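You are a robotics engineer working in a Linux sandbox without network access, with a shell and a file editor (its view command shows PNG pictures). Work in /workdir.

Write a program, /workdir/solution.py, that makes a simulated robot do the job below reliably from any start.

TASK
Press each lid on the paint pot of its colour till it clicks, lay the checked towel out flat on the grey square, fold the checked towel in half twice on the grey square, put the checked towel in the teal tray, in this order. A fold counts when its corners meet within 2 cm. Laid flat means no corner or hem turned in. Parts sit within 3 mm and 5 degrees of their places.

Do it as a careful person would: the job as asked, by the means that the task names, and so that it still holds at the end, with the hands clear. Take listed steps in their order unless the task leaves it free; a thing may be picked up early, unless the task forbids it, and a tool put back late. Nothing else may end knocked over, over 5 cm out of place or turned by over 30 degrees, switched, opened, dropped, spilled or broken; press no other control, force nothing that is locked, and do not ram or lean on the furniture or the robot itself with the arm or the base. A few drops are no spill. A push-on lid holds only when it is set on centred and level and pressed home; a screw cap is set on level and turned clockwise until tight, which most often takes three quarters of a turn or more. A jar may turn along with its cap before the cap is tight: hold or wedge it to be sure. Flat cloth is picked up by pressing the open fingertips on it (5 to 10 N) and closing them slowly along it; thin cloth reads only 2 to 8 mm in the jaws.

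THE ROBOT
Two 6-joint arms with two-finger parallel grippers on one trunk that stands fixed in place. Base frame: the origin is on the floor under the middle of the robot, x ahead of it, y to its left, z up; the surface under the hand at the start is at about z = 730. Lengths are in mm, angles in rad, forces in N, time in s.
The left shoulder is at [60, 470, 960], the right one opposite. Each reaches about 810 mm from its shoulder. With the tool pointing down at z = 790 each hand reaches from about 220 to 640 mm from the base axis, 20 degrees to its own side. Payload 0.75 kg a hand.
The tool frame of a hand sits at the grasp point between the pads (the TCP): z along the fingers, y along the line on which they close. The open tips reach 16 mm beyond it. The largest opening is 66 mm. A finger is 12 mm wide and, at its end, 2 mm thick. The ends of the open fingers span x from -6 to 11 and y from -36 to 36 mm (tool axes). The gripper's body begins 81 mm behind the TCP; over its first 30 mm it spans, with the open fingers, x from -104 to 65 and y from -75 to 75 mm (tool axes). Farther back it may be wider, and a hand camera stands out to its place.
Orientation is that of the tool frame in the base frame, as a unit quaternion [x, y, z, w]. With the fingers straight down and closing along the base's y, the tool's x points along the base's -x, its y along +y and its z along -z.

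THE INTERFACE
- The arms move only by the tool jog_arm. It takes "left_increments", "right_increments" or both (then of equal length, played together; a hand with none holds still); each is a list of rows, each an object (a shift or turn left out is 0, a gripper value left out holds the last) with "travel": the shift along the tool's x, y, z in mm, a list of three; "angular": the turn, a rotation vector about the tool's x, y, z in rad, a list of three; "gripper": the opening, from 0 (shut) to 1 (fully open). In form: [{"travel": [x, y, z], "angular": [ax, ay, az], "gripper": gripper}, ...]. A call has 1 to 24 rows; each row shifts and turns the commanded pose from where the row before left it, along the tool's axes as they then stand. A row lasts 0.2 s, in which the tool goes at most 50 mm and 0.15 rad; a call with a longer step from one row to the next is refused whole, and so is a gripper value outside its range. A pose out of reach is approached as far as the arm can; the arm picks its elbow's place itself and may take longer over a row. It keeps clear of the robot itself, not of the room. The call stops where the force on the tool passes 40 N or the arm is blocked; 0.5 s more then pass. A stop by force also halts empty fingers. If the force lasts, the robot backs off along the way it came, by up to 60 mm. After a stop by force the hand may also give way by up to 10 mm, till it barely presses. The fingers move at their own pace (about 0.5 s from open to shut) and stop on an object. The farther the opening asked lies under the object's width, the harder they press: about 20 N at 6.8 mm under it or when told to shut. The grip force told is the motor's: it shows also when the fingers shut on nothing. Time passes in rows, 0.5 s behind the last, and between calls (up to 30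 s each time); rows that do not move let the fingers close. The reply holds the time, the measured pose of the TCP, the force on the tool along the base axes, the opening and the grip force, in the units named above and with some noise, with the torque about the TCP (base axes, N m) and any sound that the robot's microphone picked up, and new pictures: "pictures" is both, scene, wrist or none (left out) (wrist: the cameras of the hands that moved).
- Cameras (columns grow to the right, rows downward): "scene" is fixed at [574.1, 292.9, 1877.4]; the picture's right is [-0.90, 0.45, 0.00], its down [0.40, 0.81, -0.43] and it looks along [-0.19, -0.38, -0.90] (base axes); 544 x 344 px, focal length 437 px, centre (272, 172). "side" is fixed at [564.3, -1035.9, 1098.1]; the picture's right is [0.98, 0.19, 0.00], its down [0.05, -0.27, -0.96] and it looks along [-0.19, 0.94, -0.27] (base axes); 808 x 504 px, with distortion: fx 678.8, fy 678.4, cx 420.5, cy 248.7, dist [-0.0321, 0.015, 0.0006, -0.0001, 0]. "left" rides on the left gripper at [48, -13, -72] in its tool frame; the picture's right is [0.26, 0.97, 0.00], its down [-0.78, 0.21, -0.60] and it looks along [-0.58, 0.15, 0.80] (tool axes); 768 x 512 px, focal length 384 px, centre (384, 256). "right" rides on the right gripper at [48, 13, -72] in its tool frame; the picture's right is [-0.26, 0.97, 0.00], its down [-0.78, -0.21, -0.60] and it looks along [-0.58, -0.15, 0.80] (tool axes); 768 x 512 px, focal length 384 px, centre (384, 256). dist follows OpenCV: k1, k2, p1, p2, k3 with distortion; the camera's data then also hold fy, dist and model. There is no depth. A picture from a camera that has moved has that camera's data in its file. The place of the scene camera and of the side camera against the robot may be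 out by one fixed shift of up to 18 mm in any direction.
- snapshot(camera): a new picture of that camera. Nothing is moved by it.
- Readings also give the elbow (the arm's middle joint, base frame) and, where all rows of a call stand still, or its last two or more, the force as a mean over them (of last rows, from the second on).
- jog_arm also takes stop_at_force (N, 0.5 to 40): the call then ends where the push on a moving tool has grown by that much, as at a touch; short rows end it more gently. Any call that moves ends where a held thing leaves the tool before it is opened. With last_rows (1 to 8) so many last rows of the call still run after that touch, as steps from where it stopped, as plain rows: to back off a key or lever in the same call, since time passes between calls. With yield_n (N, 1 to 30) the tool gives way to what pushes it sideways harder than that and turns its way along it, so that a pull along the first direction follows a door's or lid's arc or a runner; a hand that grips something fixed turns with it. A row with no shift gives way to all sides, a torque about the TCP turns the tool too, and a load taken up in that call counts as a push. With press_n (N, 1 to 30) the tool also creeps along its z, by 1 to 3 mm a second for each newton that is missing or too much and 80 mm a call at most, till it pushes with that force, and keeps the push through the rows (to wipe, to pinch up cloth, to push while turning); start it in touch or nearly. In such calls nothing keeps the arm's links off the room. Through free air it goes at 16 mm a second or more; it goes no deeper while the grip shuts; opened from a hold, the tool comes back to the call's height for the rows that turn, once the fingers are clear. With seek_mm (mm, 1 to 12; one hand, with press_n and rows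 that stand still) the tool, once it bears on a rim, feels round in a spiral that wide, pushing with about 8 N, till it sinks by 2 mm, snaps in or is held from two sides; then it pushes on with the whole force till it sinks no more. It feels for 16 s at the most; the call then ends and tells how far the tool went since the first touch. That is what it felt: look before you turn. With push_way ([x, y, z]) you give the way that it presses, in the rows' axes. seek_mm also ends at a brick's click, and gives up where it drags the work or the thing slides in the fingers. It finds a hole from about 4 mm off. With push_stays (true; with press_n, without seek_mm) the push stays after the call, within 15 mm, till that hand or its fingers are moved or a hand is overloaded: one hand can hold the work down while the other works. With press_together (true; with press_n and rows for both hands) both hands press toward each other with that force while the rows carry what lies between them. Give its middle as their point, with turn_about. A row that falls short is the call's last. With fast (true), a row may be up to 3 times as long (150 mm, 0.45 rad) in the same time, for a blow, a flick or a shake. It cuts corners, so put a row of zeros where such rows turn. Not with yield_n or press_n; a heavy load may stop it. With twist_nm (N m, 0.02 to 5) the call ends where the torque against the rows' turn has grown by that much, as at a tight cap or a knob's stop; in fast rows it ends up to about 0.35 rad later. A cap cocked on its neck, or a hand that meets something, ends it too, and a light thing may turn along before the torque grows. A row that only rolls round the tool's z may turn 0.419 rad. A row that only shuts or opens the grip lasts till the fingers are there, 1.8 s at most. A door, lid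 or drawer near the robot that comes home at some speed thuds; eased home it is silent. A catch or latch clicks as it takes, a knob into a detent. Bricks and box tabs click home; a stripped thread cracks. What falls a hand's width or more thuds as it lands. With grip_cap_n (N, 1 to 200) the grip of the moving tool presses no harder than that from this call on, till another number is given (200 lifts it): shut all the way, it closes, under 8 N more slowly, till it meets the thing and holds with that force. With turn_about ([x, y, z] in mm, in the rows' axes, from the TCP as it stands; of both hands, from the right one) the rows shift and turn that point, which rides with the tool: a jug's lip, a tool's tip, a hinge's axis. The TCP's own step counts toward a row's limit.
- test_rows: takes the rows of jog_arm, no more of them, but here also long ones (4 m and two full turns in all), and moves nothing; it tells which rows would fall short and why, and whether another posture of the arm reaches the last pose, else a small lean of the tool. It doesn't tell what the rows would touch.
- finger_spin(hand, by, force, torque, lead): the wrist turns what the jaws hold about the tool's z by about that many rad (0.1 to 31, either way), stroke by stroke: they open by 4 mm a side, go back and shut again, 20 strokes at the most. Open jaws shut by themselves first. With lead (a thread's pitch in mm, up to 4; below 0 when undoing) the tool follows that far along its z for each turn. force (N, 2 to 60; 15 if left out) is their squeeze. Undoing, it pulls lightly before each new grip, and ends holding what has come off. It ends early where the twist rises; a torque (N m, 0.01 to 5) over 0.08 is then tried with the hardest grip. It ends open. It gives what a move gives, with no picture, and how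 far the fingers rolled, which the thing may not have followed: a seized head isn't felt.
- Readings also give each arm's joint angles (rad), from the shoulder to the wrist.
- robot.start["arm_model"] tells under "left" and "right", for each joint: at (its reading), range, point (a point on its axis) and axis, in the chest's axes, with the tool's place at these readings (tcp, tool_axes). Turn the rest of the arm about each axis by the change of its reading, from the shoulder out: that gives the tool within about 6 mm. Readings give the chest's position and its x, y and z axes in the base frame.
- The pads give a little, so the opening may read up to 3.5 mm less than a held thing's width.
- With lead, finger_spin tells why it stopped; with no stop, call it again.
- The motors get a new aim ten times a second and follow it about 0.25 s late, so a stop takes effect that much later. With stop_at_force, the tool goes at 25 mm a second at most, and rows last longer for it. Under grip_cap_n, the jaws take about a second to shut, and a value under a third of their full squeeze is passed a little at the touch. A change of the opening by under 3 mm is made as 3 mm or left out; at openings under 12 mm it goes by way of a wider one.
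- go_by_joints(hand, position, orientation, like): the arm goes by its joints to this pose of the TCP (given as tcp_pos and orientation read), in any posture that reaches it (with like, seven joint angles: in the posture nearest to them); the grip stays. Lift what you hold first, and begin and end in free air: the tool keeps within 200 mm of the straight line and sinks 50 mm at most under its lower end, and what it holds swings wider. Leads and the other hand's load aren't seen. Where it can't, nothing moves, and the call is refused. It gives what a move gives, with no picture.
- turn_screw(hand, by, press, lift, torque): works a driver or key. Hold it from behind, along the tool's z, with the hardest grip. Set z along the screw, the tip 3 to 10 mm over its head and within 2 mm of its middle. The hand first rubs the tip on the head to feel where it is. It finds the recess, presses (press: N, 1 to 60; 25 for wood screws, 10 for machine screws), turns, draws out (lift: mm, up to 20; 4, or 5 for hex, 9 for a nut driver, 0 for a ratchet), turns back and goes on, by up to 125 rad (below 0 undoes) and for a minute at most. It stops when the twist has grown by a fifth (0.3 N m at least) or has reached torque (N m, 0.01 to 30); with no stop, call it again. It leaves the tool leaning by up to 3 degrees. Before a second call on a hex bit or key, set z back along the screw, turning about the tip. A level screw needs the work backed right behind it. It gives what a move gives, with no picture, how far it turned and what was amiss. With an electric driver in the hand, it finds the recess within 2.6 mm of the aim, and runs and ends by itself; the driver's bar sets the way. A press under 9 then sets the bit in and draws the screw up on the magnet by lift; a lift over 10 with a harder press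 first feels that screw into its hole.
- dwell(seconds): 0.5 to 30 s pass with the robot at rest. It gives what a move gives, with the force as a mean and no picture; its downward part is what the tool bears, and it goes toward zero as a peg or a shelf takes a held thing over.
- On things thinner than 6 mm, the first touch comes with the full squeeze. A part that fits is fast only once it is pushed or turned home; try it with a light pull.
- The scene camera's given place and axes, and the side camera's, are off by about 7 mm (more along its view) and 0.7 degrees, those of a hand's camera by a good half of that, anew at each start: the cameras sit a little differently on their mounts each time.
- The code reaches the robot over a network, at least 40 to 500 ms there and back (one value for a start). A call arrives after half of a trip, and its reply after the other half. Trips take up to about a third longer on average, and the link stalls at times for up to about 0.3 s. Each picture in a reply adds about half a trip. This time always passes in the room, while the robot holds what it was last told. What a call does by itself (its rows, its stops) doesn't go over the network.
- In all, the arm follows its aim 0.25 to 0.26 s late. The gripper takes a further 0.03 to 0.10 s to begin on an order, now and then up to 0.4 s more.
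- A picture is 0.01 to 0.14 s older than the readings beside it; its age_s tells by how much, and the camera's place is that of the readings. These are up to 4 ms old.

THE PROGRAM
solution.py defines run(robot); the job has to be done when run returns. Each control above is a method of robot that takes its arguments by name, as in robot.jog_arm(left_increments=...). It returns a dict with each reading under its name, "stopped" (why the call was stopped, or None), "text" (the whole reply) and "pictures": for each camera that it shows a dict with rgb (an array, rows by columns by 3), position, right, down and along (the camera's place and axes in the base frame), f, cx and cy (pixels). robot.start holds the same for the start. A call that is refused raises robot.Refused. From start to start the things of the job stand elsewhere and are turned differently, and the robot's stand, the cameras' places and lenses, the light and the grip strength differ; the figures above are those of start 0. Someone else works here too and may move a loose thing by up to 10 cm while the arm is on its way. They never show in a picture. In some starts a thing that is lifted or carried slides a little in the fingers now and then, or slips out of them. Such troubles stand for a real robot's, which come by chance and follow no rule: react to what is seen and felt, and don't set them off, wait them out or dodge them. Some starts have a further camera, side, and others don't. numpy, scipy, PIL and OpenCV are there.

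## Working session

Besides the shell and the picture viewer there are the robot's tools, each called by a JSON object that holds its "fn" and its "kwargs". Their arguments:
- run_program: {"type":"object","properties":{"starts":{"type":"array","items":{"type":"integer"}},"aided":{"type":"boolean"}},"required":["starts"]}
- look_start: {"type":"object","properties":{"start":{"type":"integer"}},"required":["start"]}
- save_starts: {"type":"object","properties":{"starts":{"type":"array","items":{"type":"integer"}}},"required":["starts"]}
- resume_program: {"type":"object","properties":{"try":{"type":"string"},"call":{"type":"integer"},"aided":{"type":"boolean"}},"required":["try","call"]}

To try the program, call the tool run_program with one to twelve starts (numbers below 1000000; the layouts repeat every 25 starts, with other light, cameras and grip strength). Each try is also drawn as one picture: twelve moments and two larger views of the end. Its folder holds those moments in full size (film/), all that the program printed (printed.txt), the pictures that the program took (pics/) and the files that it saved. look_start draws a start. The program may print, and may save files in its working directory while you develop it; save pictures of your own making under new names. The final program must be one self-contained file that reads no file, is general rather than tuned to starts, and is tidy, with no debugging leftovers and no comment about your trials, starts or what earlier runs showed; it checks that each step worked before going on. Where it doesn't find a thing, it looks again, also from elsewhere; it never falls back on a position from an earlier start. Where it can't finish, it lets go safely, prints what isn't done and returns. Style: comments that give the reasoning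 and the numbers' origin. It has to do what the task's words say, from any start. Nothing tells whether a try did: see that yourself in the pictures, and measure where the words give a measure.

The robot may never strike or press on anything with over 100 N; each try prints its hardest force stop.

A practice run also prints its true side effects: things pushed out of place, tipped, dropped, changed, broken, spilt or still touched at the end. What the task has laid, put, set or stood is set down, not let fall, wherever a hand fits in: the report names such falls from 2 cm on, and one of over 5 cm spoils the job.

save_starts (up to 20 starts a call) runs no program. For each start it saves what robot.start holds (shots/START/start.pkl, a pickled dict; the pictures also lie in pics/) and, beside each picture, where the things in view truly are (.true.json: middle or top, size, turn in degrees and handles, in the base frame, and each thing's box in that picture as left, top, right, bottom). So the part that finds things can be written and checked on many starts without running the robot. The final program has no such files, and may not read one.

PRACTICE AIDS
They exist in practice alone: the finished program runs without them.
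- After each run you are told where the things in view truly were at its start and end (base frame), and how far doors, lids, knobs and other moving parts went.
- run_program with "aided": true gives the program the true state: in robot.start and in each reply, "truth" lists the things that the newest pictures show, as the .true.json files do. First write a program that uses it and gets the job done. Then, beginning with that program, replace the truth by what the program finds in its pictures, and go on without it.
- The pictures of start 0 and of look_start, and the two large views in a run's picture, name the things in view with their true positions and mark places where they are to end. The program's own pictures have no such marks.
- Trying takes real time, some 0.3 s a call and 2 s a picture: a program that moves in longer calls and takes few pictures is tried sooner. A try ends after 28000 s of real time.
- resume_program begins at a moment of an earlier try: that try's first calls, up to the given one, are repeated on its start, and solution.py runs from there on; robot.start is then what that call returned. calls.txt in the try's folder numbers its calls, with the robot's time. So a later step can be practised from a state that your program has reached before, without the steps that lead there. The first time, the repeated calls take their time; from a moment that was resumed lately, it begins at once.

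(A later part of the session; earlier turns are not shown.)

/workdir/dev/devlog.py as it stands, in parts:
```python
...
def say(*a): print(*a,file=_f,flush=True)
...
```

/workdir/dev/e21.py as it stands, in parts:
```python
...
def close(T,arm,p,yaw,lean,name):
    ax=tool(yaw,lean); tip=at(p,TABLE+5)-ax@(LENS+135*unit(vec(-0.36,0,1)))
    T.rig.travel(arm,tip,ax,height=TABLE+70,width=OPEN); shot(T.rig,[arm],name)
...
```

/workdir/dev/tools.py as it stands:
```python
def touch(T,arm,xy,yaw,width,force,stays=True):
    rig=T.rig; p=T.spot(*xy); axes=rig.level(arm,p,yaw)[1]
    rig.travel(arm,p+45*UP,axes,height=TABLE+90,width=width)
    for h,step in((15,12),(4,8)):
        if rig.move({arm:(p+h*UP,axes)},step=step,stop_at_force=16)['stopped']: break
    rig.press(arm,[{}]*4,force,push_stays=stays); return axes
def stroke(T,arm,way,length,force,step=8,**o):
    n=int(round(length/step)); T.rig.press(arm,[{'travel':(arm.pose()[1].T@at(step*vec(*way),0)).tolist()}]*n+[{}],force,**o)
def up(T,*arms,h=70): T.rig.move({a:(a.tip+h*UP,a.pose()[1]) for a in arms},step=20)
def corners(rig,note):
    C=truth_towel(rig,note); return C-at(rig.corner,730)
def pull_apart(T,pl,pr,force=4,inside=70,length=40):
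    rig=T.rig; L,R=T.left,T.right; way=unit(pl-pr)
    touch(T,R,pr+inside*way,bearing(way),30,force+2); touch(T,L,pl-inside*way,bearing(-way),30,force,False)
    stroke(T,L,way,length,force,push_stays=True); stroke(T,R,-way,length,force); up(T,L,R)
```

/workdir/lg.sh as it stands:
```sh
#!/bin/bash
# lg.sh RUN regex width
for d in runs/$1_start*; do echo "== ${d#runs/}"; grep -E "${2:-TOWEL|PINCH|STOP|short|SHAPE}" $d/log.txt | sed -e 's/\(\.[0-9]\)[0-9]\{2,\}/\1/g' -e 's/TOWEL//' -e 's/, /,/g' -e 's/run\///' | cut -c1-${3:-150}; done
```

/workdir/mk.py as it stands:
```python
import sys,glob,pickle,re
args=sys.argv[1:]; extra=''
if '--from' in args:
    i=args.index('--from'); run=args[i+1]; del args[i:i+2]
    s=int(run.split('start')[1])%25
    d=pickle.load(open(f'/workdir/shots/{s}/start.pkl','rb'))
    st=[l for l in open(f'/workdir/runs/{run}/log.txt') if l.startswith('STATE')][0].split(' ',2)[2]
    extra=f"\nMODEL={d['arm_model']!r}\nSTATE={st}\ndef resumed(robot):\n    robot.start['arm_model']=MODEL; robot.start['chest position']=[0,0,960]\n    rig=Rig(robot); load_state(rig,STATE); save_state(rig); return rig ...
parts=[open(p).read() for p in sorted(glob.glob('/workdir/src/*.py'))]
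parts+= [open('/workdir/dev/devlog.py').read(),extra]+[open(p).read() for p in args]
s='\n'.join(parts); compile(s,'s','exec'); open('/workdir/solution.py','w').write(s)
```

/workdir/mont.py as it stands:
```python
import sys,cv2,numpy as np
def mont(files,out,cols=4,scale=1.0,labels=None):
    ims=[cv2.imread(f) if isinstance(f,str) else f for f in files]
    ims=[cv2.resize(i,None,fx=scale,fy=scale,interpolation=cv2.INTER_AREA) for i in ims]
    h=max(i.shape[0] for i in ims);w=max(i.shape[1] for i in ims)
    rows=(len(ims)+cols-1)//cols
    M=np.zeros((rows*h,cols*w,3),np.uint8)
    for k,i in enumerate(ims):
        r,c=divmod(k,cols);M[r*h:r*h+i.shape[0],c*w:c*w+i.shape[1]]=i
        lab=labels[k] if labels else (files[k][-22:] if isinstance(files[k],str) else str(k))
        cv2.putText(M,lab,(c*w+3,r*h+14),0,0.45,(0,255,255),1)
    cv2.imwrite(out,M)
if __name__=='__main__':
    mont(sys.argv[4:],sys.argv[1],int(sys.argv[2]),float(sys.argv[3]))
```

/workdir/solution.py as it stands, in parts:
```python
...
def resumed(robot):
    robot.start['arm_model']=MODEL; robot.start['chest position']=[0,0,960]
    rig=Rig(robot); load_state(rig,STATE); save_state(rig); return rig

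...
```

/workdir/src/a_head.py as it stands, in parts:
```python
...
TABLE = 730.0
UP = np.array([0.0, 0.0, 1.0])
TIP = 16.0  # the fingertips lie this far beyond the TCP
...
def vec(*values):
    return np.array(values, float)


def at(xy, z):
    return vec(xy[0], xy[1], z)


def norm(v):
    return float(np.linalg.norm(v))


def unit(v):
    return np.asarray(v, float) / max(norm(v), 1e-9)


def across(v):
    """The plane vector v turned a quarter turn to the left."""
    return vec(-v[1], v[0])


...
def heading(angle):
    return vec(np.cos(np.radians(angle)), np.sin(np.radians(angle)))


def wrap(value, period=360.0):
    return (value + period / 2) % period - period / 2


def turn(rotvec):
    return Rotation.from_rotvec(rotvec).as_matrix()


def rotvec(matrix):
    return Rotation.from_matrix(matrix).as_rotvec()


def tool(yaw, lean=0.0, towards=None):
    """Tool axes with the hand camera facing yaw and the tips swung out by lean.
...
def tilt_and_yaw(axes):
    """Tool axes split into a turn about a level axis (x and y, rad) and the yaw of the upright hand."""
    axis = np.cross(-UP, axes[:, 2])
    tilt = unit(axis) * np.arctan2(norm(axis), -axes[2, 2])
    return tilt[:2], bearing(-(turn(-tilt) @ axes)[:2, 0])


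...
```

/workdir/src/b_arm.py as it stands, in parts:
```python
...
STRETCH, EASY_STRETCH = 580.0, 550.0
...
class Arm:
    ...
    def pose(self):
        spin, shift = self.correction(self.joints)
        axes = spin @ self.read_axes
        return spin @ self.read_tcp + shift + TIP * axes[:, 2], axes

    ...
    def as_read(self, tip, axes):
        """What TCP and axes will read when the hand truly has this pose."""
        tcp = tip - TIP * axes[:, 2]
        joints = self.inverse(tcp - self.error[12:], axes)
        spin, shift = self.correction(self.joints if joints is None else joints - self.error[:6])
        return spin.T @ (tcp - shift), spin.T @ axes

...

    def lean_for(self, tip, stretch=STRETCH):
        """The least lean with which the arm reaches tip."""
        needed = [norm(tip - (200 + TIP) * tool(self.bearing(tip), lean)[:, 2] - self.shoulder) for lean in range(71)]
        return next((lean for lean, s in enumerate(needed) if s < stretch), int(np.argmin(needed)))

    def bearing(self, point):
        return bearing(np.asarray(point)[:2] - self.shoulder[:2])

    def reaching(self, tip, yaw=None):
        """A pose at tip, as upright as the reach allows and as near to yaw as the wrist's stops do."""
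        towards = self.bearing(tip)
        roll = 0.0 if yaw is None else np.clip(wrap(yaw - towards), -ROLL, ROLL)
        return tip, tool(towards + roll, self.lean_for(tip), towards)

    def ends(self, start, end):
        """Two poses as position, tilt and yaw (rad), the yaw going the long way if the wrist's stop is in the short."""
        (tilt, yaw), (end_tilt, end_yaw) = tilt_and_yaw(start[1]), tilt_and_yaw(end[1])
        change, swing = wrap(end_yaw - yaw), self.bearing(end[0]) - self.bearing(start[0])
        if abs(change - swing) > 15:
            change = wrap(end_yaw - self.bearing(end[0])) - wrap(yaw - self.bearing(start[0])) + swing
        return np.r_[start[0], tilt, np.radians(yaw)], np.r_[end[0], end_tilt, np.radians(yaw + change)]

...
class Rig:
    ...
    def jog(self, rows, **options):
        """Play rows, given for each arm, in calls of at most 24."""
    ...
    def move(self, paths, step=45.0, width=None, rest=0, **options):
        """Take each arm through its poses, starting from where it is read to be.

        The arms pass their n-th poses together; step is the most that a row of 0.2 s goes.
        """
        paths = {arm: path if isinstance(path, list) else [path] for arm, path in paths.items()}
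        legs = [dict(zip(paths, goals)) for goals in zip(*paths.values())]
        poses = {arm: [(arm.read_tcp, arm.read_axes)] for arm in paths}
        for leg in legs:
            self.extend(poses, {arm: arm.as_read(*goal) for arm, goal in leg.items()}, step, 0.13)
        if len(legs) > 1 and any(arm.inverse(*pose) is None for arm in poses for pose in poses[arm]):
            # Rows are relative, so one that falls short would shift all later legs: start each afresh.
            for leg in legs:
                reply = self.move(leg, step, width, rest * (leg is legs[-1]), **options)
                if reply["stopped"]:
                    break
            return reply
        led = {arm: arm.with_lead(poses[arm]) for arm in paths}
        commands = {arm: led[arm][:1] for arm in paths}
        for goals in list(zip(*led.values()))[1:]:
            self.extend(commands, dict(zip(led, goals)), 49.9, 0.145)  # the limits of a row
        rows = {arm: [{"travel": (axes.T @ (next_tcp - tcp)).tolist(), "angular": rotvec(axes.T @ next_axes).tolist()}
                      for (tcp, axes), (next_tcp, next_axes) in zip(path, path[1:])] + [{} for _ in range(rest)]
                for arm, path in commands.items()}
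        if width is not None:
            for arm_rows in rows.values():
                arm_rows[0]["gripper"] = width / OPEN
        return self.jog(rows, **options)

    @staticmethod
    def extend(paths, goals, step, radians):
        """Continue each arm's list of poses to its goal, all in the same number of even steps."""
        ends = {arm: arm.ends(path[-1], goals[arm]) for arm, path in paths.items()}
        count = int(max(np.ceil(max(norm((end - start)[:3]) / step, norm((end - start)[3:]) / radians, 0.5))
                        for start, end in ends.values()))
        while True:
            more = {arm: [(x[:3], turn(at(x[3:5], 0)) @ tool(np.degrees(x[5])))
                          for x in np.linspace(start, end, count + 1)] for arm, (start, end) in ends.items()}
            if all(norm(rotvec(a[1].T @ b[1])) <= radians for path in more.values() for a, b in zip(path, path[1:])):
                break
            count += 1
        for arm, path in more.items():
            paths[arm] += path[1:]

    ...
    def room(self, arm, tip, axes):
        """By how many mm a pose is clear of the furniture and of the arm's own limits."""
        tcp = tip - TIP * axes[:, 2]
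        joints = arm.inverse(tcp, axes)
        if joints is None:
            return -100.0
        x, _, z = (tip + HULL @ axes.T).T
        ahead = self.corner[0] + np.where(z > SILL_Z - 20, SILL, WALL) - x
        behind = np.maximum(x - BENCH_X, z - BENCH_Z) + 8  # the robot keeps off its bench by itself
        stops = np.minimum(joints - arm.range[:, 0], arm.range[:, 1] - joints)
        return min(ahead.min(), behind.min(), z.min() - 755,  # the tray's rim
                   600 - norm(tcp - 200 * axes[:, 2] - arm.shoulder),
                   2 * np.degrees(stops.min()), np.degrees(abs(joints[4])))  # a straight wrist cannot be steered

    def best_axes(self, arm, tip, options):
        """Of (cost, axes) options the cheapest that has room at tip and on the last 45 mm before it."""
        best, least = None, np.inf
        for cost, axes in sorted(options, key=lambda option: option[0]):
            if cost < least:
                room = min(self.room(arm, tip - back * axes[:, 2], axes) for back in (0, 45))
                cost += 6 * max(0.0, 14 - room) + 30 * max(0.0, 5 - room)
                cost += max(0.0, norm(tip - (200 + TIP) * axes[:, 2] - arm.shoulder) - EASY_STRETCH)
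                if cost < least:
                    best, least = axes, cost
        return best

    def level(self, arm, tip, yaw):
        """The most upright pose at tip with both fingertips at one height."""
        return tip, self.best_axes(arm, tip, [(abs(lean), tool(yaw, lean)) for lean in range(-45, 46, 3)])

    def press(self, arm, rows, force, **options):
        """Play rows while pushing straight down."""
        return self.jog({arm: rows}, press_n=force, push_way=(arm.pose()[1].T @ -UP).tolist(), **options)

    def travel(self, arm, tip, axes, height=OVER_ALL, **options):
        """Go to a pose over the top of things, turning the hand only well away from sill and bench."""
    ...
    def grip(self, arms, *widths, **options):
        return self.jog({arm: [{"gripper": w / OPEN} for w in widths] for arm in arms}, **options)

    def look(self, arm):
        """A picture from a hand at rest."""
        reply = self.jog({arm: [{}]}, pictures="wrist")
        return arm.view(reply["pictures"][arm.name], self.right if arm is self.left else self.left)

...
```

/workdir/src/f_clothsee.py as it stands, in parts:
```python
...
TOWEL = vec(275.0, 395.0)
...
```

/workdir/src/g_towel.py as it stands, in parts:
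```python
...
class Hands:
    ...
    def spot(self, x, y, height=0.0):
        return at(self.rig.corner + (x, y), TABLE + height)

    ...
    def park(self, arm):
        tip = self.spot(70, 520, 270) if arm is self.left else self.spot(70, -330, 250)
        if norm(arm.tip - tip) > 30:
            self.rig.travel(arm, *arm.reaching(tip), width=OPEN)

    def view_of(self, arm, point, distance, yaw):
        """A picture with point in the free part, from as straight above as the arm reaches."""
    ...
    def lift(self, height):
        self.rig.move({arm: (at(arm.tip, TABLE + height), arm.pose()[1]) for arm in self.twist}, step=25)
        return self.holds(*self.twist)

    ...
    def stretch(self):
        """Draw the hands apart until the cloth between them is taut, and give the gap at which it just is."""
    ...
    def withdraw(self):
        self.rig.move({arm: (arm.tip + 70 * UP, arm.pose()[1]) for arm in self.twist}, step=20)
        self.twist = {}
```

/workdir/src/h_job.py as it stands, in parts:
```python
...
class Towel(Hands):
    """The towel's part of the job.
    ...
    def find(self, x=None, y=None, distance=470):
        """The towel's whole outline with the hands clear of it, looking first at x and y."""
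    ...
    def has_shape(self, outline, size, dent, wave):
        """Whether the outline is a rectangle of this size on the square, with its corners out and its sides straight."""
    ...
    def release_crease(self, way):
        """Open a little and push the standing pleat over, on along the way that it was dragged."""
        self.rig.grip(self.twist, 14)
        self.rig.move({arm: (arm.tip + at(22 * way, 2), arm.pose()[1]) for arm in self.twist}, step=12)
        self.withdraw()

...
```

View /workdir/tmp/m.png

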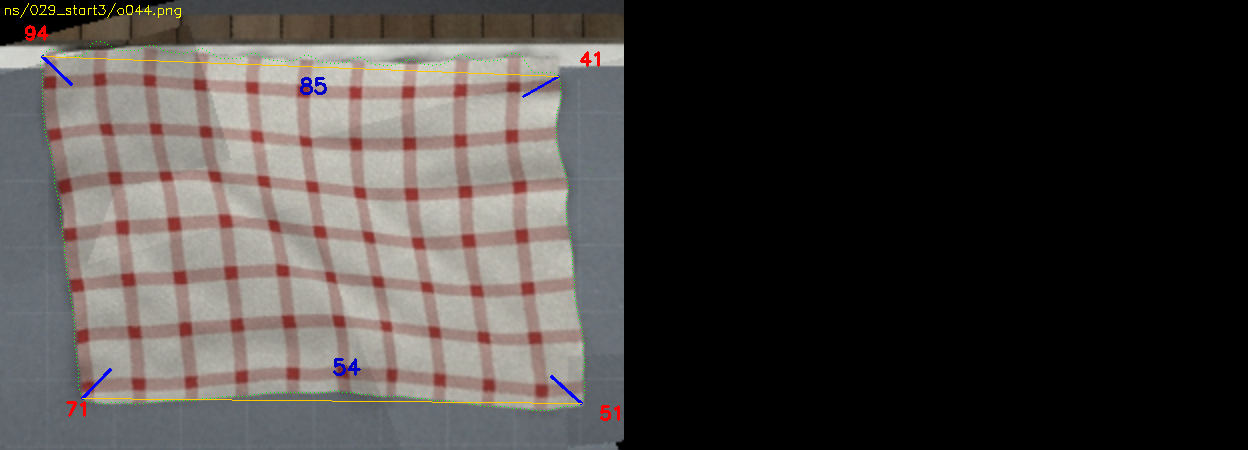

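```bash
cd /workdir && grep -h "out of reach" runs/029*/log.txt runs/027*/log.txt | grep -v " l t=.*right hand\| r t=.*left hand" | sed -e 's/roll.*lean/lean/' -e 's/ F \[.*hand out of reach, approached as far as the arm can//' -e 's/ t=[0-9]*\/[0-9]*//' | cut -c1-210 | awk 'NR<=45'
```

```text
#11 pull_apart/touch/travel r [382.2  83.  814.5] lean 18: row 3 (row 3: joint 2 at its end (1 is at the shoulder); short by 8.0 mm and 0.035 rad)
#12 pull_apart/touch/travel r [383.6  83.1 813.5] lean 18: row 1 (row 1: joint 2 at its end (1 is at the shoulder); short by 20.0 mm and 0.087 rad)
#13 run/pull_apart/touch r [385.5  83.1 811. ] lean 18: row 1 (row 1: joint 2 at its end (1 is at the shoulder); short by 7.0 mm and 0.017 rad)
#14 run/pull_apart/touch r [387.2  81.2 802.5] lean 18: row 2 (row 2: joint 2 at its end (1 is at the shoulder); short by 9.0 mm and 0.017 rad)
#20 pull_apart/stroke/press l [240.4 388.6 731.6] lean 1: row 5 (row 5: the arm would meet the robot's body; short by 2.0 mm and 0.0 rad)
#33 pull_apart/stroke/press r [243.9 116.3 732. ] lean 8: row 1 (row 1: the arm would meet the robot's body; short by 2.0 mm and 0.0 rad)
#121 lay_by_hem/smooth_down/press l [226.1 315.5 732.1] lean 11: row 9 (row 9: the arm would meet the robot's body; short by 6.0 mm and 0.0 rad)
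#179 lay_by_hem/smooth_down/press l [230.3 274.8 731. ] lean 10: row 8 (row 8: the arm would meet the robot's body; short by 2.0 mm and 0.0 rad)
#181 lay_by_hem/smooth_down/press r [228.2 -30.9 735.7] lean 11: row 8 (row 8: the arm would meet the robot's body; short by 1.0 mm and 0.0 rad)
#288 spread/lay_by_hem/carry r [251.1 -12.6 749.2] lean 5: row 21 (row 21: the arm would meet the robot's body; short by 8.0 mm and 0.0 rad)
#291 lay_by_hem/smooth_down/press l [226.9 281.5 732. ] lean 11: row 8 (row 8: the arm would meet the robot's body; short by 5.0 mm and 0.0 rad)
#292 lay_by_hem/smooth_down/press r [250.9 -12.9 748.1] lean 5: row 1 (row 1: the arm would meet the robot's body; short by 0.0 mm and 0.0 rad)
#293 lay_by_hem/smooth_down/press r [250.9 -12.5 746.9] lean 5: row 2 (row 2: the arm would meet the robot's body; short by 0.0 mm and 0.0 rad)
#332 lay_by_hem/smooth_down/press l [223.6 311.8 731.2] lean 7: row 9 (row 9: the arm would meet the robot's body; short by 4.0 mm and 0.0 rad)
#411 lay_by_hem/smooth_down/press l [222.8 287.6 731. ] lean 8: row 9 (row 9: the arm would meet the robot's body; short by 4.0 mm and 0.0 rad)
#413 lay_by_hem/smooth_down/press r [233.3 -25.2 735.1] lean 7: row 7 (row 7: the arm would meet the robot's body; short by 1.0 mm and 0.0 rad)
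#502 lay_by_hem/smooth_down/press l [223.5 309.6 731.3] lean 8: row 9 (row 9: the arm would meet the robot's body; short by 4.0 mm and 0.0 rad)
#504 lay_by_hem/smooth_down/press r [238.6 -18.2 735.7] lean 10: row 6 (row 6: the arm would meet the robot's body; short by 4.0 mm and 0.0 rad)
#534 run/fold_lengthwise/release_crease l [247.4 296.8 741.8] lean 1: row 2 (row 2: the arm would meet the robot's body; short by 7.0 mm and 0.0 rad)
#541 outline/view_of/travel l [ 274.2   15.3 1094.3] lean 4: row 4 (row 4: the arm is stretched; short by 7.0 mm and 0.0 rad)
#552 lay_by_hem/smooth_down/press r [524.1 -35.9 736.3] lean 40: row 8 (row 8: joint 2 at its end (1 is at the shoulder); short by 5.0 mm and 0.0 rad)
#80 spread/show_ears/carry r [420.3  61.4 826. ] lean 11: row 3 (row 3: joint 2 at its end (1 is at the shoulder); short by 8.0 mm and 0.017 rad)
#409 take/pinch/press r [358.6 196.1 732.8] lean 43: row 3 (row 3: joint 2, 6 at its end (1 is at the shoulder); short by 0.0 mm and 0.0 rad)
#410 take/pinch/press r [358.8 196.7 732.7] lean 44: row 2 (row 2: joint 2, 6 at its end (1 is at the shoulder); short by 0.0 mm and 0.0 rad)
#459 spread/lay_by_hem/carry r [383.3  84.4 875. ] lean 13: row 5 (row 5: the arm is stretched; short by 18.0 mm and 0.017 rad)
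#175 spread/lay_by_hem/carry r [459.9 -22.6 799.7] lean 0: row 10 (row 10: joint 2 at its end (1 is at the shoulder); short by 7.0 mm and 0.0 rad)
#183 find/park/travel r [482.7 -52.5 826.6] lean 1: row 1 (row 1: the arm is stretched; short by 35.0 mm and 0.0 rad)
```

```bash
cd /workdir && python3 - <<'E'
import re
p='src/b_arm.py'; s=open(p).read()
s=s.replace('''    def lean_for(self, tip, stretch=STRETCH):
        """The least lean with which the arm reaches tip."""
        needed = [norm(tip - (200 + TIP) * tool(self.bearing(tip), lean)[:, 2] - self.shoulder) for lean in range(71)]
        return next((lean for lean, s in enumerate(needed) if s < stretch), int(np.argmin(needed)))
''','''    def stretch(self, tip, axes):
        return norm(tip - (200 + TIP) * axes[:, 2] - self.shoulder)

    def lean_for(self, tip, stretch=STRETCH):
        """The least lean with which the arm reaches tip."""
        needed = [self.stretch(tip, tool(self.bearing(tip), lean)) for lean in range(71)]
        return next((lean for lean, s in enumerate(needed) if s < stretch), int(np.argmin(needed)))

    def eased(self, tcp, axes, stretch):
        """The pose leaned about the fingertips until it needs no more than this stretch: a straight elbow locks."""
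        tip = tcp + TIP * axes[:, 2]
        outward = turn(at(-across(heading(self.bearing(tip))), 0) * np.radians(0.25))
        while stretch < self.stretch(tip, axes) > self.stretch(tip, outward @ axes):
            axes = outward @ axes
        return tip - TIP * axes[:, 2], axes
''')
s=s.replace("self.extend(poses, {arm: arm.as_read(*goal) for arm, goal in leg.items()}, step, 0.13)",
 "self.extend(poses, {arm: arm.as_read(*goal) for arm, goal in leg.items()}, step, 0.13, STRETCH + 12)")
s=s.replace("self.extend(commands, dict(zip(led, goals)), 49.9, 0.145)  # the limits of a row","self.extend(commands, dict(zip(led, goals)), 49.9, 0.145, np.inf)  # the limits of a row")
s=s.replace('''    def extend(paths, goals, step, radians):''','''    def extend(paths, goals, step, radians, stretch):''')
s=s.replace('''        while True:
            more = {arm: [(x[:3], turn(at(x[3:5], 0)) @ tool(np.degrees(x[5])))
                          for x in np.linspace(start, end, count + 1)] for arm, (start, end) in ends.items()}
            if all(norm(rotvec(a[1].T @ b[1])) <= radians for path in more.values() for a, b in zip(path, path[1:])):
                break
            count += 1
''','''        while True:
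            more = {arm: [arm.eased(x[:3], turn(at(x[3:5], 0)) @ tool(np.degrees(x[5])), stretch)
                          for x in np.linspace(start, end, count + 1)] for arm, (start, end) in ends.items()}
            if count > 200 or all(norm(rotvec(a[1].T @ b[1])) <= radians
                                  for path in more.values() for a, b in zip(path, path[1:])):
                break
            count += 1
''')
s=s.replace("cost += max(0.0, norm(tip - (200 + TIP) * axes[:, 2] - arm.shoulder) - EASY_STRETCH)","cost += max(0.0, arm.stretch(tip, axes) - EASY_STRETCH)")
s=s.replace("600 - norm(tcp - 200 * axes[:, 2] - arm.shoulder),","600 - arm.stretch(tip, axes),")
open(p,'w').write(s)
E
cat >> dev/tools.py <<'E'
def touch2(T,spots,width=30):
    rig=T.rig; P={}
    for arm,(xy,yaw) in spots.items():
        p=T.spot(*xy); axes=rig.level(arm,p,yaw)[1]; P[arm]=p,axes
        rig.travel(arm,p+45*UP,axes,height=TABLE+90,width=width)
    for h,step in((15,12),(4,8)):
        if rig.move({a:(p+h*UP,ax) for a,(p,ax) in P.items()},step=step,stop_at_force=16)['stopped']: break
    rig.jog({a:[{}]*4 for a in P},press_n=5)
def stroke2(T,shifts,force=5,n=6):
    T.rig.jog({a:[{'travel':(a.pose()[1].T@at(vec(*s)/n,0)).tolist()}]*n+[{}] for a,s in shifts.items()},press_n=force)
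E
cat > dev/e26.py <<'E'
def run(robot):
    rig=resumed(robot); T=Towel(rig); L,R=rig.left,rig.right; T.park(L)
    touch(T,R,(98,50),90,34,8,False); rig.press(R,[{'gripper':1.0},{},{},{}],8); up(T,R)
    C=corners(rig,'popped')
    touch2(T,{R:((185,75),55),L:((205,340),0)}); stroke2(T,{R:(55,-5),L:(55,5)}); up(T,L,R)
    C=corners(rig,'dragged')
    T.has_shape(T.find(150,230),TOWEL,18,14)
E
python3 mk.py dev/tools.py dev/e26.py --from 027_start3
```

```text
(no output)
```

{"fn": "resume_program", "kwargs": {"try": "027_start3", "call": 185, "aided": true}}

```text
start 3: the program ran to its end; ended at 413 s after 25 calls; force stops 0; side effects: none; picture: runs/030_start3/film.png
truly, at the start (base frame, mm): four-pot paint set middle [448.0, -371.0, 750.0], turned -88.0 degrees; blue paint lid middle [410.0, -449.0, 735.0], turned -44.0 degrees; yellow paint lid middle [282.0, -402.0, 735.0], turned 35.0 degrees; purple paint lid middle [263.0, -271.0, 735.0], turned -177.0 degrees; orange paint lid middle [469.0, -273.0, 735.0], turned -80.0 degrees; checked towel middle [346.0, -118.0, 747.0], its own corners [[270.0, 24.0, 749.0], [266.0, -66.0, 731.0], [480.0, -183.0, 731.0], [465.0, -134.0, 733.0]], 24% lying open; grey square top [480.0, 295.0, 730.0], turned -90.0 degrees; towel tray top [622.0, -160.0, 734.0], turned -90.0 degrees; teal tray middle [622.0, -160.0, 742.0], turned -90.0 degrees
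truly, at the end (base frame, mm): four-pot paint set middle [448.0, -371.0, 750.0], turned -88.0 degrees; blue paint lid middle [410.0, -449.0, 735.0], turned -44.0 degrees; yellow paint lid middle [282.0, -402.0, 735.0], turned 35.0 degrees; purple paint lid middle [263.0, -271.0, 735.0], turned -177.0 degrees; orange paint lid middle [469.0, -273.0, 735.0], turned -80.0 degrees; checked towel middle [399.0, 228.0, 731.0], its own corners [[259.0, 41.0, 731.0], [525.0, 30.0, 731.0], [538.0, 423.0, 731.0], [267.0, 426.0, 732.0]], 99% lying open; grey square top [480.0, 295.0, 730.0], turned -90.0 degrees; towel tray top [622.0, -160.0, 734.0], turned -90.0 degrees; teal tray middle [622.0, -160.0, 742.0], turned -90.0 degrees
```

```bash
cd /workdir; ./lg.sh 030 'TOWEL|stroke|touch2|STOP|short|SHAPE'; python3 mont.py tmp/m.png 2 1 $(ls runs/030_start3/o*.png); tail -3 runs/030_start3/calls.txt
```

```text
== 030_start3
#8  popped [[-7,22,1],[250,15,1],[259,401,1],[-1,404,2]] 0.93 749.0 edges [258.1 385.1 261.  381. ]
#9 touch2/travel r t=386/33 [405.8  93.3 773.8] roll 0.2 lean 27 F [1 0 1] w 31.6 0.0 
#10 touch2/travel l t=388/37 [421.2 359.4 772.8] roll 0.3 lean 1 F [ 2 -1  1] w 31.6 0.1 
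#11 touch2 r t=390/39 [407.6  95.1 745.8] roll -0.1 lean 27 F [-4 -6  1] w 31.6 0.0 
#11 touch2 l t=390/39 [429.6 359.8 745. ] roll -0.1 lean 0 F [-3  1  2] w 31.6 0.0 
#12 touch2 r t=392/44 [408.4  97.1 734.6] roll -0.0 lean 27 F [-3 -6  2] w 28.6 0.4 
#12 touch2 l t=392/44 [429.3 359.7 733.5] roll 0.0 lean 0 F [1 0 2] w 31.6 0.0 
#13 touch2 r t=394/49 [411.8 102.2 734.6] roll -0.0 lean 28 F [-4 -8  6] w 28.6 0.0 
#13 touch2 l t=394/49 [429.4 359.3 731. ] roll 0.0 lean 0 F [-3  2 11] w 28.9 0.4 
#14 stroke2 r t=396/56 [453.7  98.5 734.5] roll 0.0 lean 28 F [-6 -6  6] w 28.6 0.0  right hand out of reach,approached as far as the arm can: row 6 (
#14 stroke2 l t=396/56 [479.8 367.4 731.1] roll 0.3 lean 0 F [-5  0  6] w 28.6 0.2  right hand out of reach,approached as far as the arm can: row 6 (r
#16  dragged [[29,25,1],[295,14,1],[308,408,1],[37,411,2]] 0.99 740.0 edges [266.2 393.2 271.  385.1]
SHAPE [275. 395.] off [-5.9 -5.1  6.3 -1.8] dent 6.8 wave 3.7 area 0.99 [33.6 14.5] [314.  414.9]
208 410.2 s jog_arm
209 412.1 s jog_arm
210 412.9 s jog_arm
```

View /workdir/tmp/m.png

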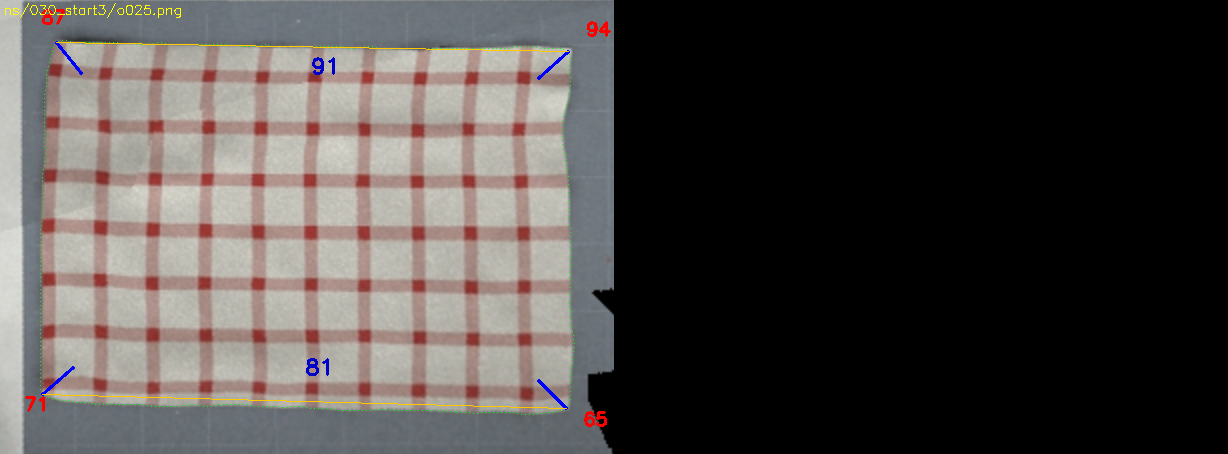

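```bash
cd /workdir && cat >> dev/tools.py <<'E'
def variant(n):
    import os
    for k in range(99):
        try: os.close(os.open('/workdir/tmp/var/%d'%k,os.O_CREAT|os.O_EXCL)); say('VARIANT',k); return k
        except FileExistsError: pass
        except OSError as e: k=int(np.random.default_rng().integers(n)); say('VARIANT random',k,e); return k
def gpinch(T,arm,xy,yaw,way,ask=2.0,force=8,opening=50):
    rig=T.rig; axes=touch(T,arm,xy,yaw,opening,force,False)
    rig.press(arm,[{'gripper':ask/66},{},{}],force,grip_cap_n=16)
    rig.move({arm:(arm.tip+16*UP,axes)},step=10,width=ask)
    say('PINCH',arm.name,xy,arm.tip[:2]-rig.corner,arm.width,arm.squeeze); T.twist[arm]=wrap(tilt_and_yaw(axes)[1]-way)
def pairs(rig,note):
    C=corners(rig,note); say('PAIRS',note,[int(norm(C[a]-C[b])) for a,b in((0,1),(3,2),(0,3),(1,2),(0,2),(1,3))]); return C
def hands(T,P,step=15,**o):
    T.rig.move({a:[a.reaching(T.spot(*p),T.twist[a]) for p in ps] for a,ps in P.items()},step=step,**o)
def closeups(T,pts):
    for p in pts:
        axes=tool(0,0); T.view_of(T.left,T.spot(*p),230,0)
E
cat > dev/e27.py <<'E'
def run(robot):
    rig=resumed(robot); T=Towel(rig); L,R=rig.left,rig.right; V=variant(4)
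    C=corners(rig,'flat')[:,:2]; ey=unit(C[3]+C[2]-C[0]-C[1]); ex=-across(ey); b=bearing(ex)
    if V==0:
        r,l=(C[0]+C[1])/2+35*ey,(C[2]+C[3])/2-35*ey
        gpinch(T,L,l,b-90,0); gpinch(T,R,r,b+90,0); T.lift(140); pairs(rig,'hung')
        g=norm(l-r); hands(T,{a:[(310,y,132)] for a,y in((R,53),(L,53+g))},20,rest=3)
        hands(T,{a:[(190,y,80),(100,y,9)] for a,y in((R,53),(L,53+g))}); pairs(rig,'laid'); T.release_crease(vec(-1,0))
    else:
        dx,dy,yaw={1:(14,45,0),2:(36,25,90),3:(31,31,45)}[V]
        r,l=C[0]+dx*ex+dy*ey,C[3]+dx*ex-dy*ey
        gpinch(T,L,l,b-yaw,0); gpinch(T,R,r,b+yaw,0)
        r1,l1=C[1]-dx*ex+dy*ey,C[2]-dx*ex-dy*ey
        hands(T,{a:[(*(p+0.15*(q-p)),55),(*(p+0.5*(q-p)),90),(*(p+0.8*(q-p)),55),(*q,14)] for a,p,q in((R,r,r1),(L,l,l1))},rest=2)
        pairs(rig,'over'); rig.look(L); rig.grip([L,R],50); pairs(rig,'opened'); rig.look(L); T.withdraw()
    pairs(rig,'fold1'); T.has_shape(T.find(170,230),TOWEL/(2,1),18,14)
E
rm -rf tmp/var; mkdir -p tmp/var; chmod 777 tmp/var; python3 mk.py dev/tools.py dev/e27.py --from 027_start3
```

```text
(no output)
```

{"fn": "resume_program", "kwargs": {"try": "030_start3", "call": 210, "aided": true}}

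```text
start 3: the program ran to its end; ended at 464 s after 27 calls; force stops 0; side effects: none; picture: runs/031_start3/film.png
truly, at the start (base frame, mm): four-pot paint set middle [448.0, -371.0, 750.0], turned -88.0 degrees; blue paint lid middle [410.0, -449.0, 735.0], turned -44.0 degrees; yellow paint lid middle [282.0, -402.0, 735.0], turned 35.0 degrees; purple paint lid middle [263.0, -271.0, 735.0], turned -177.0 degrees; orange paint lid middle [469.0, -273.0, 735.0], turned -80.0 degrees; checked towel middle [346.0, -118.0, 747.0], its own corners [[270.0, 24.0, 749.0], [266.0, -66.0, 731.0], [480.0, -183.0, 731.0], [465.0, -134.0, 733.0]], 24% lying open; grey square top [480.0, 295.0, 730.0], turned -90.0 degrees; towel tray top [622.0, -160.0, 734.0], turned -90.0 degrees; teal tray middle [622.0, -160.0, 742.0], turned -90.0 degrees
truly, at the end (base frame, mm): four-pot paint set middle [448.0, -371.0, 750.0], turned -88.0 degrees; blue paint lid middle [410.0, -449.0, 735.0], turned -44.0 degrees; yellow paint lid middle [282.0, -402.0, 735.0], turned 35.0 degrees; purple paint lid middle [263.0, -271.0, 735.0], turned -177.0 degrees; orange paint lid middle [469.0, -273.0, 735.0], turned -80.0 degrees; checked towel middle [387.0, 226.0, 732.0], its own corners [[445.0, 31.0, 735.0], [444.0, 30.0, 736.0], [451.0, 423.0, 733.0], [448.0, 425.0, 731.0]], 51% lying open; grey square top [480.0, 295.0, 730.0], turned -90.0 degrees; towel tray top [622.0, -160.0, 734.0], turned -90.0 degrees; teal tray middle [622.0, -160.0, 742.0], turned -90.0 degrees
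```

```bash
cd /workdir; ./lg.sh 031 'VARI|TOWEL|PINCH|PAIRS|STOP|short|SHAPE'; grep -E "^#[0-9]+ .* t=" runs/031_start3/log.txt | sed -n '1p;$p' | cut -c1-90; ls tmp/var
```

```text
== 031_start3
VARIANT 0
#1  flat [[29,25,1],[295,14,1],[308,408,1],[37,411,2]] 0.99 740.0 edges [266.2 393.2 271.  385.1]
PINCH left [171.6 374.5] [172.7 372.9] 2.2 19.9
PINCH right [162.9  55.5] [162.9  52.7] 2.2 19.3
#15  hung [[164,17,19],[166,16,23],[194,407,21],[151,407,20]] 0.12 885.0 edges [  4.6 391.   43.  389.2]
PAIRS hung [4,43,389,391,390,390]
#16 hands r t=444/154 [528.6  73.6 859. ] roll -24.2 lean 41 F [-2 -3 -1] w 1.9 32.6 STOP  the held thing left the tool; the commanded
#16 hands l t=444/154 [528.9 391.3 858.4] roll -0.5 lean 1 F [ 0  0 -1] w 2.2 20.8 STOP  the held thing left the tool; the commanded
#18  laid [[217,14,4],[220,14,4],[222,408,2],[218,410,1]] 0.49 761.0 edges [  3.  393.    4.6 395. ]
PAIRS laid [3,4,395,393,393,395]
#22  fold1 [[215,15,5],[214,14,6],[221,408,3],[218,410,1]] 0.51 742.0 edges [  1.7 393.1   4.1 394. ]
PAIRS fold1 [1,4,394,393,392,395]
SHAPE [137.5 395. ] off [ 1.8  2.1  4.9 -0.6] dent 6.7 wave 1.9 area 1.03 [85.3 11.5] [228.5 413.5]
#2 gpinch/touch/travel l t=417/77 [387.2 388.3 774. ] roll -0.5 lean 2 F [1 0 1] w 50.8 0.
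#27 outline/view_of/look l t=464/204 [ 228.4  114.2 1096.6] roll 0.6 lean 1 F [ 3 -5  3] w
0
```

```bash
cd /workdir && tail -1 runs/031_start3/calls.txt; sed -i 's/rig.move({arm:(arm.tip+16\*UP,axes)},step=10,width=ask)/rig.move({arm:(arm.tip+16*UP,axes)},step=10)/' dev/tools.py && cat > dev/e28.py <<'E'
def run(robot):
    rig=resumed(robot); T=Towel(rig); L,R=rig.left,rig.right; V=variant(4)
    C=corners(rig,'strip')[:,:2]; r,l=(C[0]+C[1])/2,(C[2]+C[3])/2; ey=unit(l-r); ex=-across(ey); b=bearing(ex)
    if V<2:
        m=(r+l)/2-62*ex; gpinch(T,L,m,b,0,0,(8,16)[V]); T.lift(205); pairs(rig,'hung'); T.view_of(R,T.spot(*m)+100*UP,420,70); T.park(R)
        hands(T,{L:[(135,-110,198)]},20,rest=3); hands(T,{L:[(135,60,135),(135,225,10)]}); pairs(rig,'laid'); T.release_crease(vec(0,1))
    else:
        dx,dy,yaw={2:(55,14,-90),3:(55,36,0)}[V]
        p,q=l-dx*ex-dy*ey,r-dx*ex+dy*ey
        gpinch(T,L,p,b+yaw,0,0,12)
        hands(T,{L:[(*(p+0.15*(q-p)),70),(*(p+0.5*(q-p)),120)]}); pairs(rig,'mid')
        hands(T,{L:[(*(p+0.8*(q-p)),70),(*q,18)]},rest=2)
        pairs(rig,'over'); rig.look(L); rig.grip([L],50); pairs(rig,'opened'); rig.look(L); T.withdraw()
    pairs(rig,'fold2'); T.has_shape(T.find(150,130,330),TOWEL/2,18,14)
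E
rm -rf tmp/var/*; python3 mk.py dev/tools.py dev/e28.py --from 027_start3
```

```text
237 463.6 s jog_arm
```

{"fn": "resume_program", "kwargs": {"try": "031_start3", "call": 237, "aided": true}}

```text
start 3: the program ran to its end; ended at 514 s after 26 calls; force stops 0; side effects: none; picture: runs/032_start3/film.png
truly, at the start (base frame, mm): four-pot paint set middle [448.0, -371.0, 750.0], turned -88.0 degrees; blue paint lid middle [410.0, -449.0, 735.0], turned -44.0 degrees; yellow paint lid middle [282.0, -402.0, 735.0], turned 35.0 degrees; purple paint lid middle [263.0, -271.0, 735.0], turned -177.0 degrees; orange paint lid middle [469.0, -273.0, 735.0], turned -80.0 degrees; checked towel middle [346.0, -118.0, 747.0], its own corners [[270.0, 24.0, 749.0], [266.0, -66.0, 731.0], [480.0, -183.0, 731.0], [465.0, -134.0, 733.0]], 24% lying open; grey square top [480.0, 295.0, 730.0], turned -90.0 degrees; towel tray top [622.0, -160.0, 734.0], turned -90.0 degrees; teal tray middle [622.0, -160.0, 742.0], turned -90.0 degrees
truly, at the end (base frame, mm): four-pot paint set middle [448.0, -371.0, 750.0], turned -88.0 degrees; blue paint lid middle [410.0, -449.0, 735.0], turned -44.0 degrees; yellow paint lid middle [282.0, -402.0, 735.0], turned 35.0 degrees; purple paint lid middle [263.0, -271.0, 735.0], turned -177.0 degrees; orange paint lid middle [469.0, -273.0, 735.0], turned -80.0 degrees; checked towel middle [355.0, 132.0, 745.0], its own corners [[331.0, 27.0, 735.0], [424.0, 64.0, 731.0], [436.0, 69.0, 731.0], [418.0, 94.0, 731.0]], 28% lying open; grey square top [480.0, 295.0, 730.0], turned -90.0 degrees; towel tray top [622.0, -160.0, 734.0], turned -90.0 degrees; teal tray middle [622.0, -160.0, 742.0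], turned -90.0 degrees
```

{"fn": "resume_program", "kwargs": {"try": "031_start3", "call": 237, "aided": true}}

```text
start 3: the program ran to its end; ended at 509 s after 26 calls; force stops 0; side effects: none; picture: runs/033_start3/film.png
truly, at the start (base frame, mm): four-pot paint set middle [448.0, -371.0, 750.0], turned -88.0 degrees; blue paint lid middle [410.0, -449.0, 735.0], turned -44.0 degrees; yellow paint lid middle [282.0, -402.0, 735.0], turned 35.0 degrees; purple paint lid middle [263.0, -271.0, 735.0], turned -177.0 degrees; orange paint lid middle [469.0, -273.0, 735.0], turned -80.0 degrees; checked towel middle [346.0, -118.0, 747.0], its own corners [[270.0, 24.0, 749.0], [266.0, -66.0, 731.0], [480.0, -183.0, 731.0], [465.0, -134.0, 733.0]], 24% lying open; grey square top [480.0, 295.0, 730.0], turned -90.0 degrees; towel tray top [622.0, -160.0, 734.0], turned -90.0 degrees; teal tray middle [622.0, -160.0, 742.0], turned -90.0 degrees
truly, at the end (base frame, mm): four-pot paint set middle [448.0, -371.0, 750.0], turned -88.0 degrees; blue paint lid middle [410.0, -449.0, 735.0], turned -44.0 degrees; yellow paint lid middle [282.0, -402.0, 735.0], turned 35.0 degrees; purple paint lid middle [263.0, -271.0, 735.0], turned -177.0 degrees; orange paint lid middle [469.0, -273.0, 735.0], turned -80.0 degrees; checked towel middle [358.0, 125.0, 742.0], its own corners [[330.0, 0.0, 737.0], [443.0, 66.0, 731.0], [437.0, 63.0, 731.0], [353.0, 85.0, 731.0]], 29% lying open; grey square top [480.0, 295.0, 730.0], turned -90.0 degrees; towel tray top [622.0, -160.0, 734.0], turned -90.0 degrees; teal tray middle [622.0, -160.0, 742.0], turned -90.0 degrees
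```

{"fn": "resume_program", "kwargs": {"try": "031_start3", "call": 237, "aided": true}}

```text
start 3: the program ran to its end; ended at 499 s after 21 calls; force stops 0; side effects: none; picture: runs/034_start3/film.png
truly, at the start (base frame, mm): four-pot paint set middle [448.0, -371.0, 750.0], turned -88.0 degrees; blue paint lid middle [410.0, -449.0, 735.0], turned -44.0 degrees; yellow paint lid middle [282.0, -402.0, 735.0], turned 35.0 degrees; purple paint lid middle [263.0, -271.0, 735.0], turned -177.0 degrees; orange paint lid middle [469.0, -273.0, 735.0], turned -80.0 degrees; checked towel middle [346.0, -118.0, 747.0], its own corners [[270.0, 24.0, 749.0], [266.0, -66.0, 731.0], [480.0, -183.0, 731.0], [465.0, -134.0, 733.0]], 24% lying open; grey square top [480.0, 295.0, 730.0], turned -90.0 degrees; towel tray top [622.0, -160.0, 734.0], turned -90.0 degrees; teal tray middle [622.0, -160.0, 742.0], turned -90.0 degrees
truly, at the end (base frame, mm): four-pot paint set middle [448.0, -371.0, 750.0], turned -88.0 degrees; blue paint lid middle [410.0, -449.0, 735.0], turned -44.0 degrees; yellow paint lid middle [282.0, -402.0, 735.0], turned 35.0 degrees; purple paint lid middle [263.0, -271.0, 735.0], turned -177.0 degrees; orange paint lid middle [469.0, -273.0, 735.0], turned -80.0 degrees; checked towel middle [387.0, 105.0, 735.0], its own corners [[445.0, 23.0, 731.0], [443.0, 21.0, 732.0], [440.0, 68.0, 739.0], [438.0, 68.0, 738.0]], 24% lying open; grey square top [480.0, 295.0, 730.0], turned -90.0 degrees; towel tray top [622.0, -160.0, 734.0], turned -90.0 degrees; teal tray middle [622.0, -160.0, 742.0], turned -90.0 degrees
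```

{"fn": "resume_program", "kwargs": {"try": "031_start3", "call": 237, "aided": true}}

```text
start 3: the program ran to its end; ended at 500 s after 23 calls; force stops 0; side effects: none; picture: runs/035_start3/film.png
truly, at the start (base frame, mm): four-pot paint set middle [448.0, -371.0, 750.0], turned -88.0 degrees; blue paint lid middle [410.0, -449.0, 735.0], turned -44.0 degrees; yellow paint lid middle [282.0, -402.0, 735.0], turned 35.0 degrees; purple paint lid middle [263.0, -271.0, 735.0], turned -177.0 degrees; orange paint lid middle [469.0, -273.0, 735.0], turned -80.0 degrees; checked towel middle [346.0, -118.0, 747.0], its own corners [[270.0, 24.0, 749.0], [266.0, -66.0, 731.0], [480.0, -183.0, 731.0], [465.0, -134.0, 733.0]], 24% lying open; grey square top [480.0, 295.0, 730.0], turned -90.0 degrees; towel tray top [622.0, -160.0, 734.0], turned -90.0 degrees; teal tray middle [622.0, -160.0, 742.0], turned -90.0 degrees
truly, at the end (base frame, mm): four-pot paint set middle [448.0, -371.0, 750.0], turned -88.0 degrees; blue paint lid middle [410.0, -449.0, 735.0], turned -44.0 degrees; yellow paint lid middle [282.0, -402.0, 735.0], turned 35.0 degrees; purple paint lid middle [263.0, -271.0, 735.0], turned -177.0 degrees; orange paint lid middle [469.0, -273.0, 735.0], turned -80.0 degrees; checked towel middle [393.0, 143.0, 736.0], its own corners [[445.0, 32.0, 733.0], [443.0, 31.0, 734.0], [446.0, 82.0, 740.0], [463.0, 222.0, 733.0]], 29% lying open; grey square top [480.0, 295.0, 730.0], turned -90.0 degrees; towel tray top [622.0, -160.0, 734.0], turned -90.0 degrees; yellow t-shirt middle [447.0, 699.0, 782.0], its own corners (two of the hem, then the upper outer ends) [[544.0, 730.0, 779.0], [541.0, 666.0, 785.0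], [475.0, 644.0, 780.0], [468.0, 755.0, 780.0]], the middle of its top edge [546.0, 700.0, 777.0], 27% lying open; folded yellow t-shirt middle [465.0, 693.0, 760.0], turned -89.0 degrees; teal tray middle [622.0, -160.0, 742.0], turned -90.0 degrees; folded yellow t-shirt middle [460.0, 697.0, 740.0], turned -91.0 degrees
```

```bash
cd /workdir; for r in 032 033 034 035; do ./lg.sh $r 'VARI|TOWEL|PINCH|PAIRS|STOP|short|SHAPE' | sed 's/edges.*//'; done; ls -l --time-style=full-iso tmp/var | cut -c30-; python3 mont.py tmp/m.png 4 1 $(for r in 032 033 034 035; do ls runs/${r}_start3/o*.png | tail -1; done)
```

```text
== 032_start3
VARIANT 0
#1  strip [[215,15,5],[214,14,6],[221,408,3],[218,410,1]] 0.51 742.0 
PINCH left [155. 213.] [158.  210.1] 2.2 15.6
#9  hung [[155,153,9],[196,193,20],[218,222,24],[176,258,1]] 0.11 950.0 
PAIRS hung [58,59,106,36,94,69]
#16  laid [[102,11,5],[193,47,2],[204,53,1],[188,77,1]] 0.27 767.0 
PAIRS laid [97,28,108,12,110,30]
#20  fold2 [[101,11,5],[194,48,1],[206,53,1],[188,78,1]] 0.28 767.0 
PAIRS fold2 [100,30,109,13,113,30]
SHAPE [137.5 197.5] off [ 16.1  57.  -10.6  -4.8] dent 34.4 wave 29.7 area 1.10 [37.1 11.7] [216.5 238. ]
== 033_start3
VARIANT 1
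#1  strip [[215,15,5],[214,14,6],[221,408,3],[218,410,1]] 0.51 742.0 
PINCH left [155. 213.] [156.4 212.1] 2.2 15.0
#9  hung [[141,127,6],[185,190,21],[216,228,25],[141,268,1]] 0.14 948.0 
PAIRS hung [78,87,140,49,127,90]
#16  laid [[99,-15,6],[214,51,1],[206,47,1],[123,69,1]] 0.28 790.0 
PAIRS laid [133,85,88,8,124,92]
#20  fold2 [[100,-15,7],[213,50,1],[207,47,1],[123,69,1]] 0.29 788.0 
PAIRS fold2 [131,86,88,6,124,91]
SHAPE [137.5 197.5] off [46.6 70.4 -4.7  6.9] dent 48.7 wave 43.2 area 1.12 [ 53.  -16.8] [219.5 245. ]
== 034_start3
VARIANT 2
#1  strip [[215,15,5],[214,14,6],[221,408,3],[218,410,1]] 0.51 742.0 
PINCH left [164.3 395.7] [166.3 393.9] 3.8 19.6
#9  mid [[215,21,5],[214,20,6],[177,231,89],[171,228,85]] 0.3 863.0 
PAIRS mid [1,7,226,229,229,226]
#11  over [[215,8,4],[213,5,5],[174,60,6],[178,59,5]] 0.24 765.0 
PAIRS over [3,4,63,67,66,64]
#14  opened [[215,7,1],[213,5,2],[209,51,9],[207,51,8]] 0.24 755.0 
PAIRS opened [3,2,45,46,45,46]
#17  fold2 [[215,7,1],[213,5,2],[210,52,9],[208,52,8]] 0.24 755.0 
PAIRS fold2 [3,2,46,47,45,47]
SHAPE [137.5 197.5] off [-19.8   2.5 -11.4   4.1] dent 8.7 wave 7.0 area 0.96 [84.5  2.5] [236.  188.5]
== 035_start3
VARIANT 3
#1  strip [[215,15,5],[214,14,6],[221,408,3],[218,410,1]] 0.51 742.0 
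PINCH left [164.  373.7] [165.1 372.8] 2.4 16.4
#9  mid [[215,32,5],[214,31,6],[216,225,107],[244,268,1]] 0.36 864.0 
PAIRS mid [1,117,236,218,218,237]
#11  over [[214,17,5],[212,15,5],[215,70,11],[233,205,3]] 0.29 760.0 
PAIRS over [2,136,188,55,53,191]
#14  opened [[214,16,4],[212,15,5],[217,68,6],[233,206,3]] 0.29 763.0 
PAIRS opened [2,138,190,53,52,192]
#17  fold2 [[215,16,3],[213,15,4],[216,66,10],[233,206,3]] 0.29 764.0 
PAIRS fold2 [2,141,190,51,50,192]
SHAPE [137.5 197.5] off [-3.  -1.6 49.4 23.2] dent 21.4 wave 32.1 area 1.15 [83.  11.5] [246.7 253.9]

26-12-27 02:35:31.547133628 +0000 0
26-12-27 02:38:41.015140553 +0000 1
26-12-27 02:41:45.711147303 +0000 2
26-12-27 02:44:12.647152674 +0000 3
```

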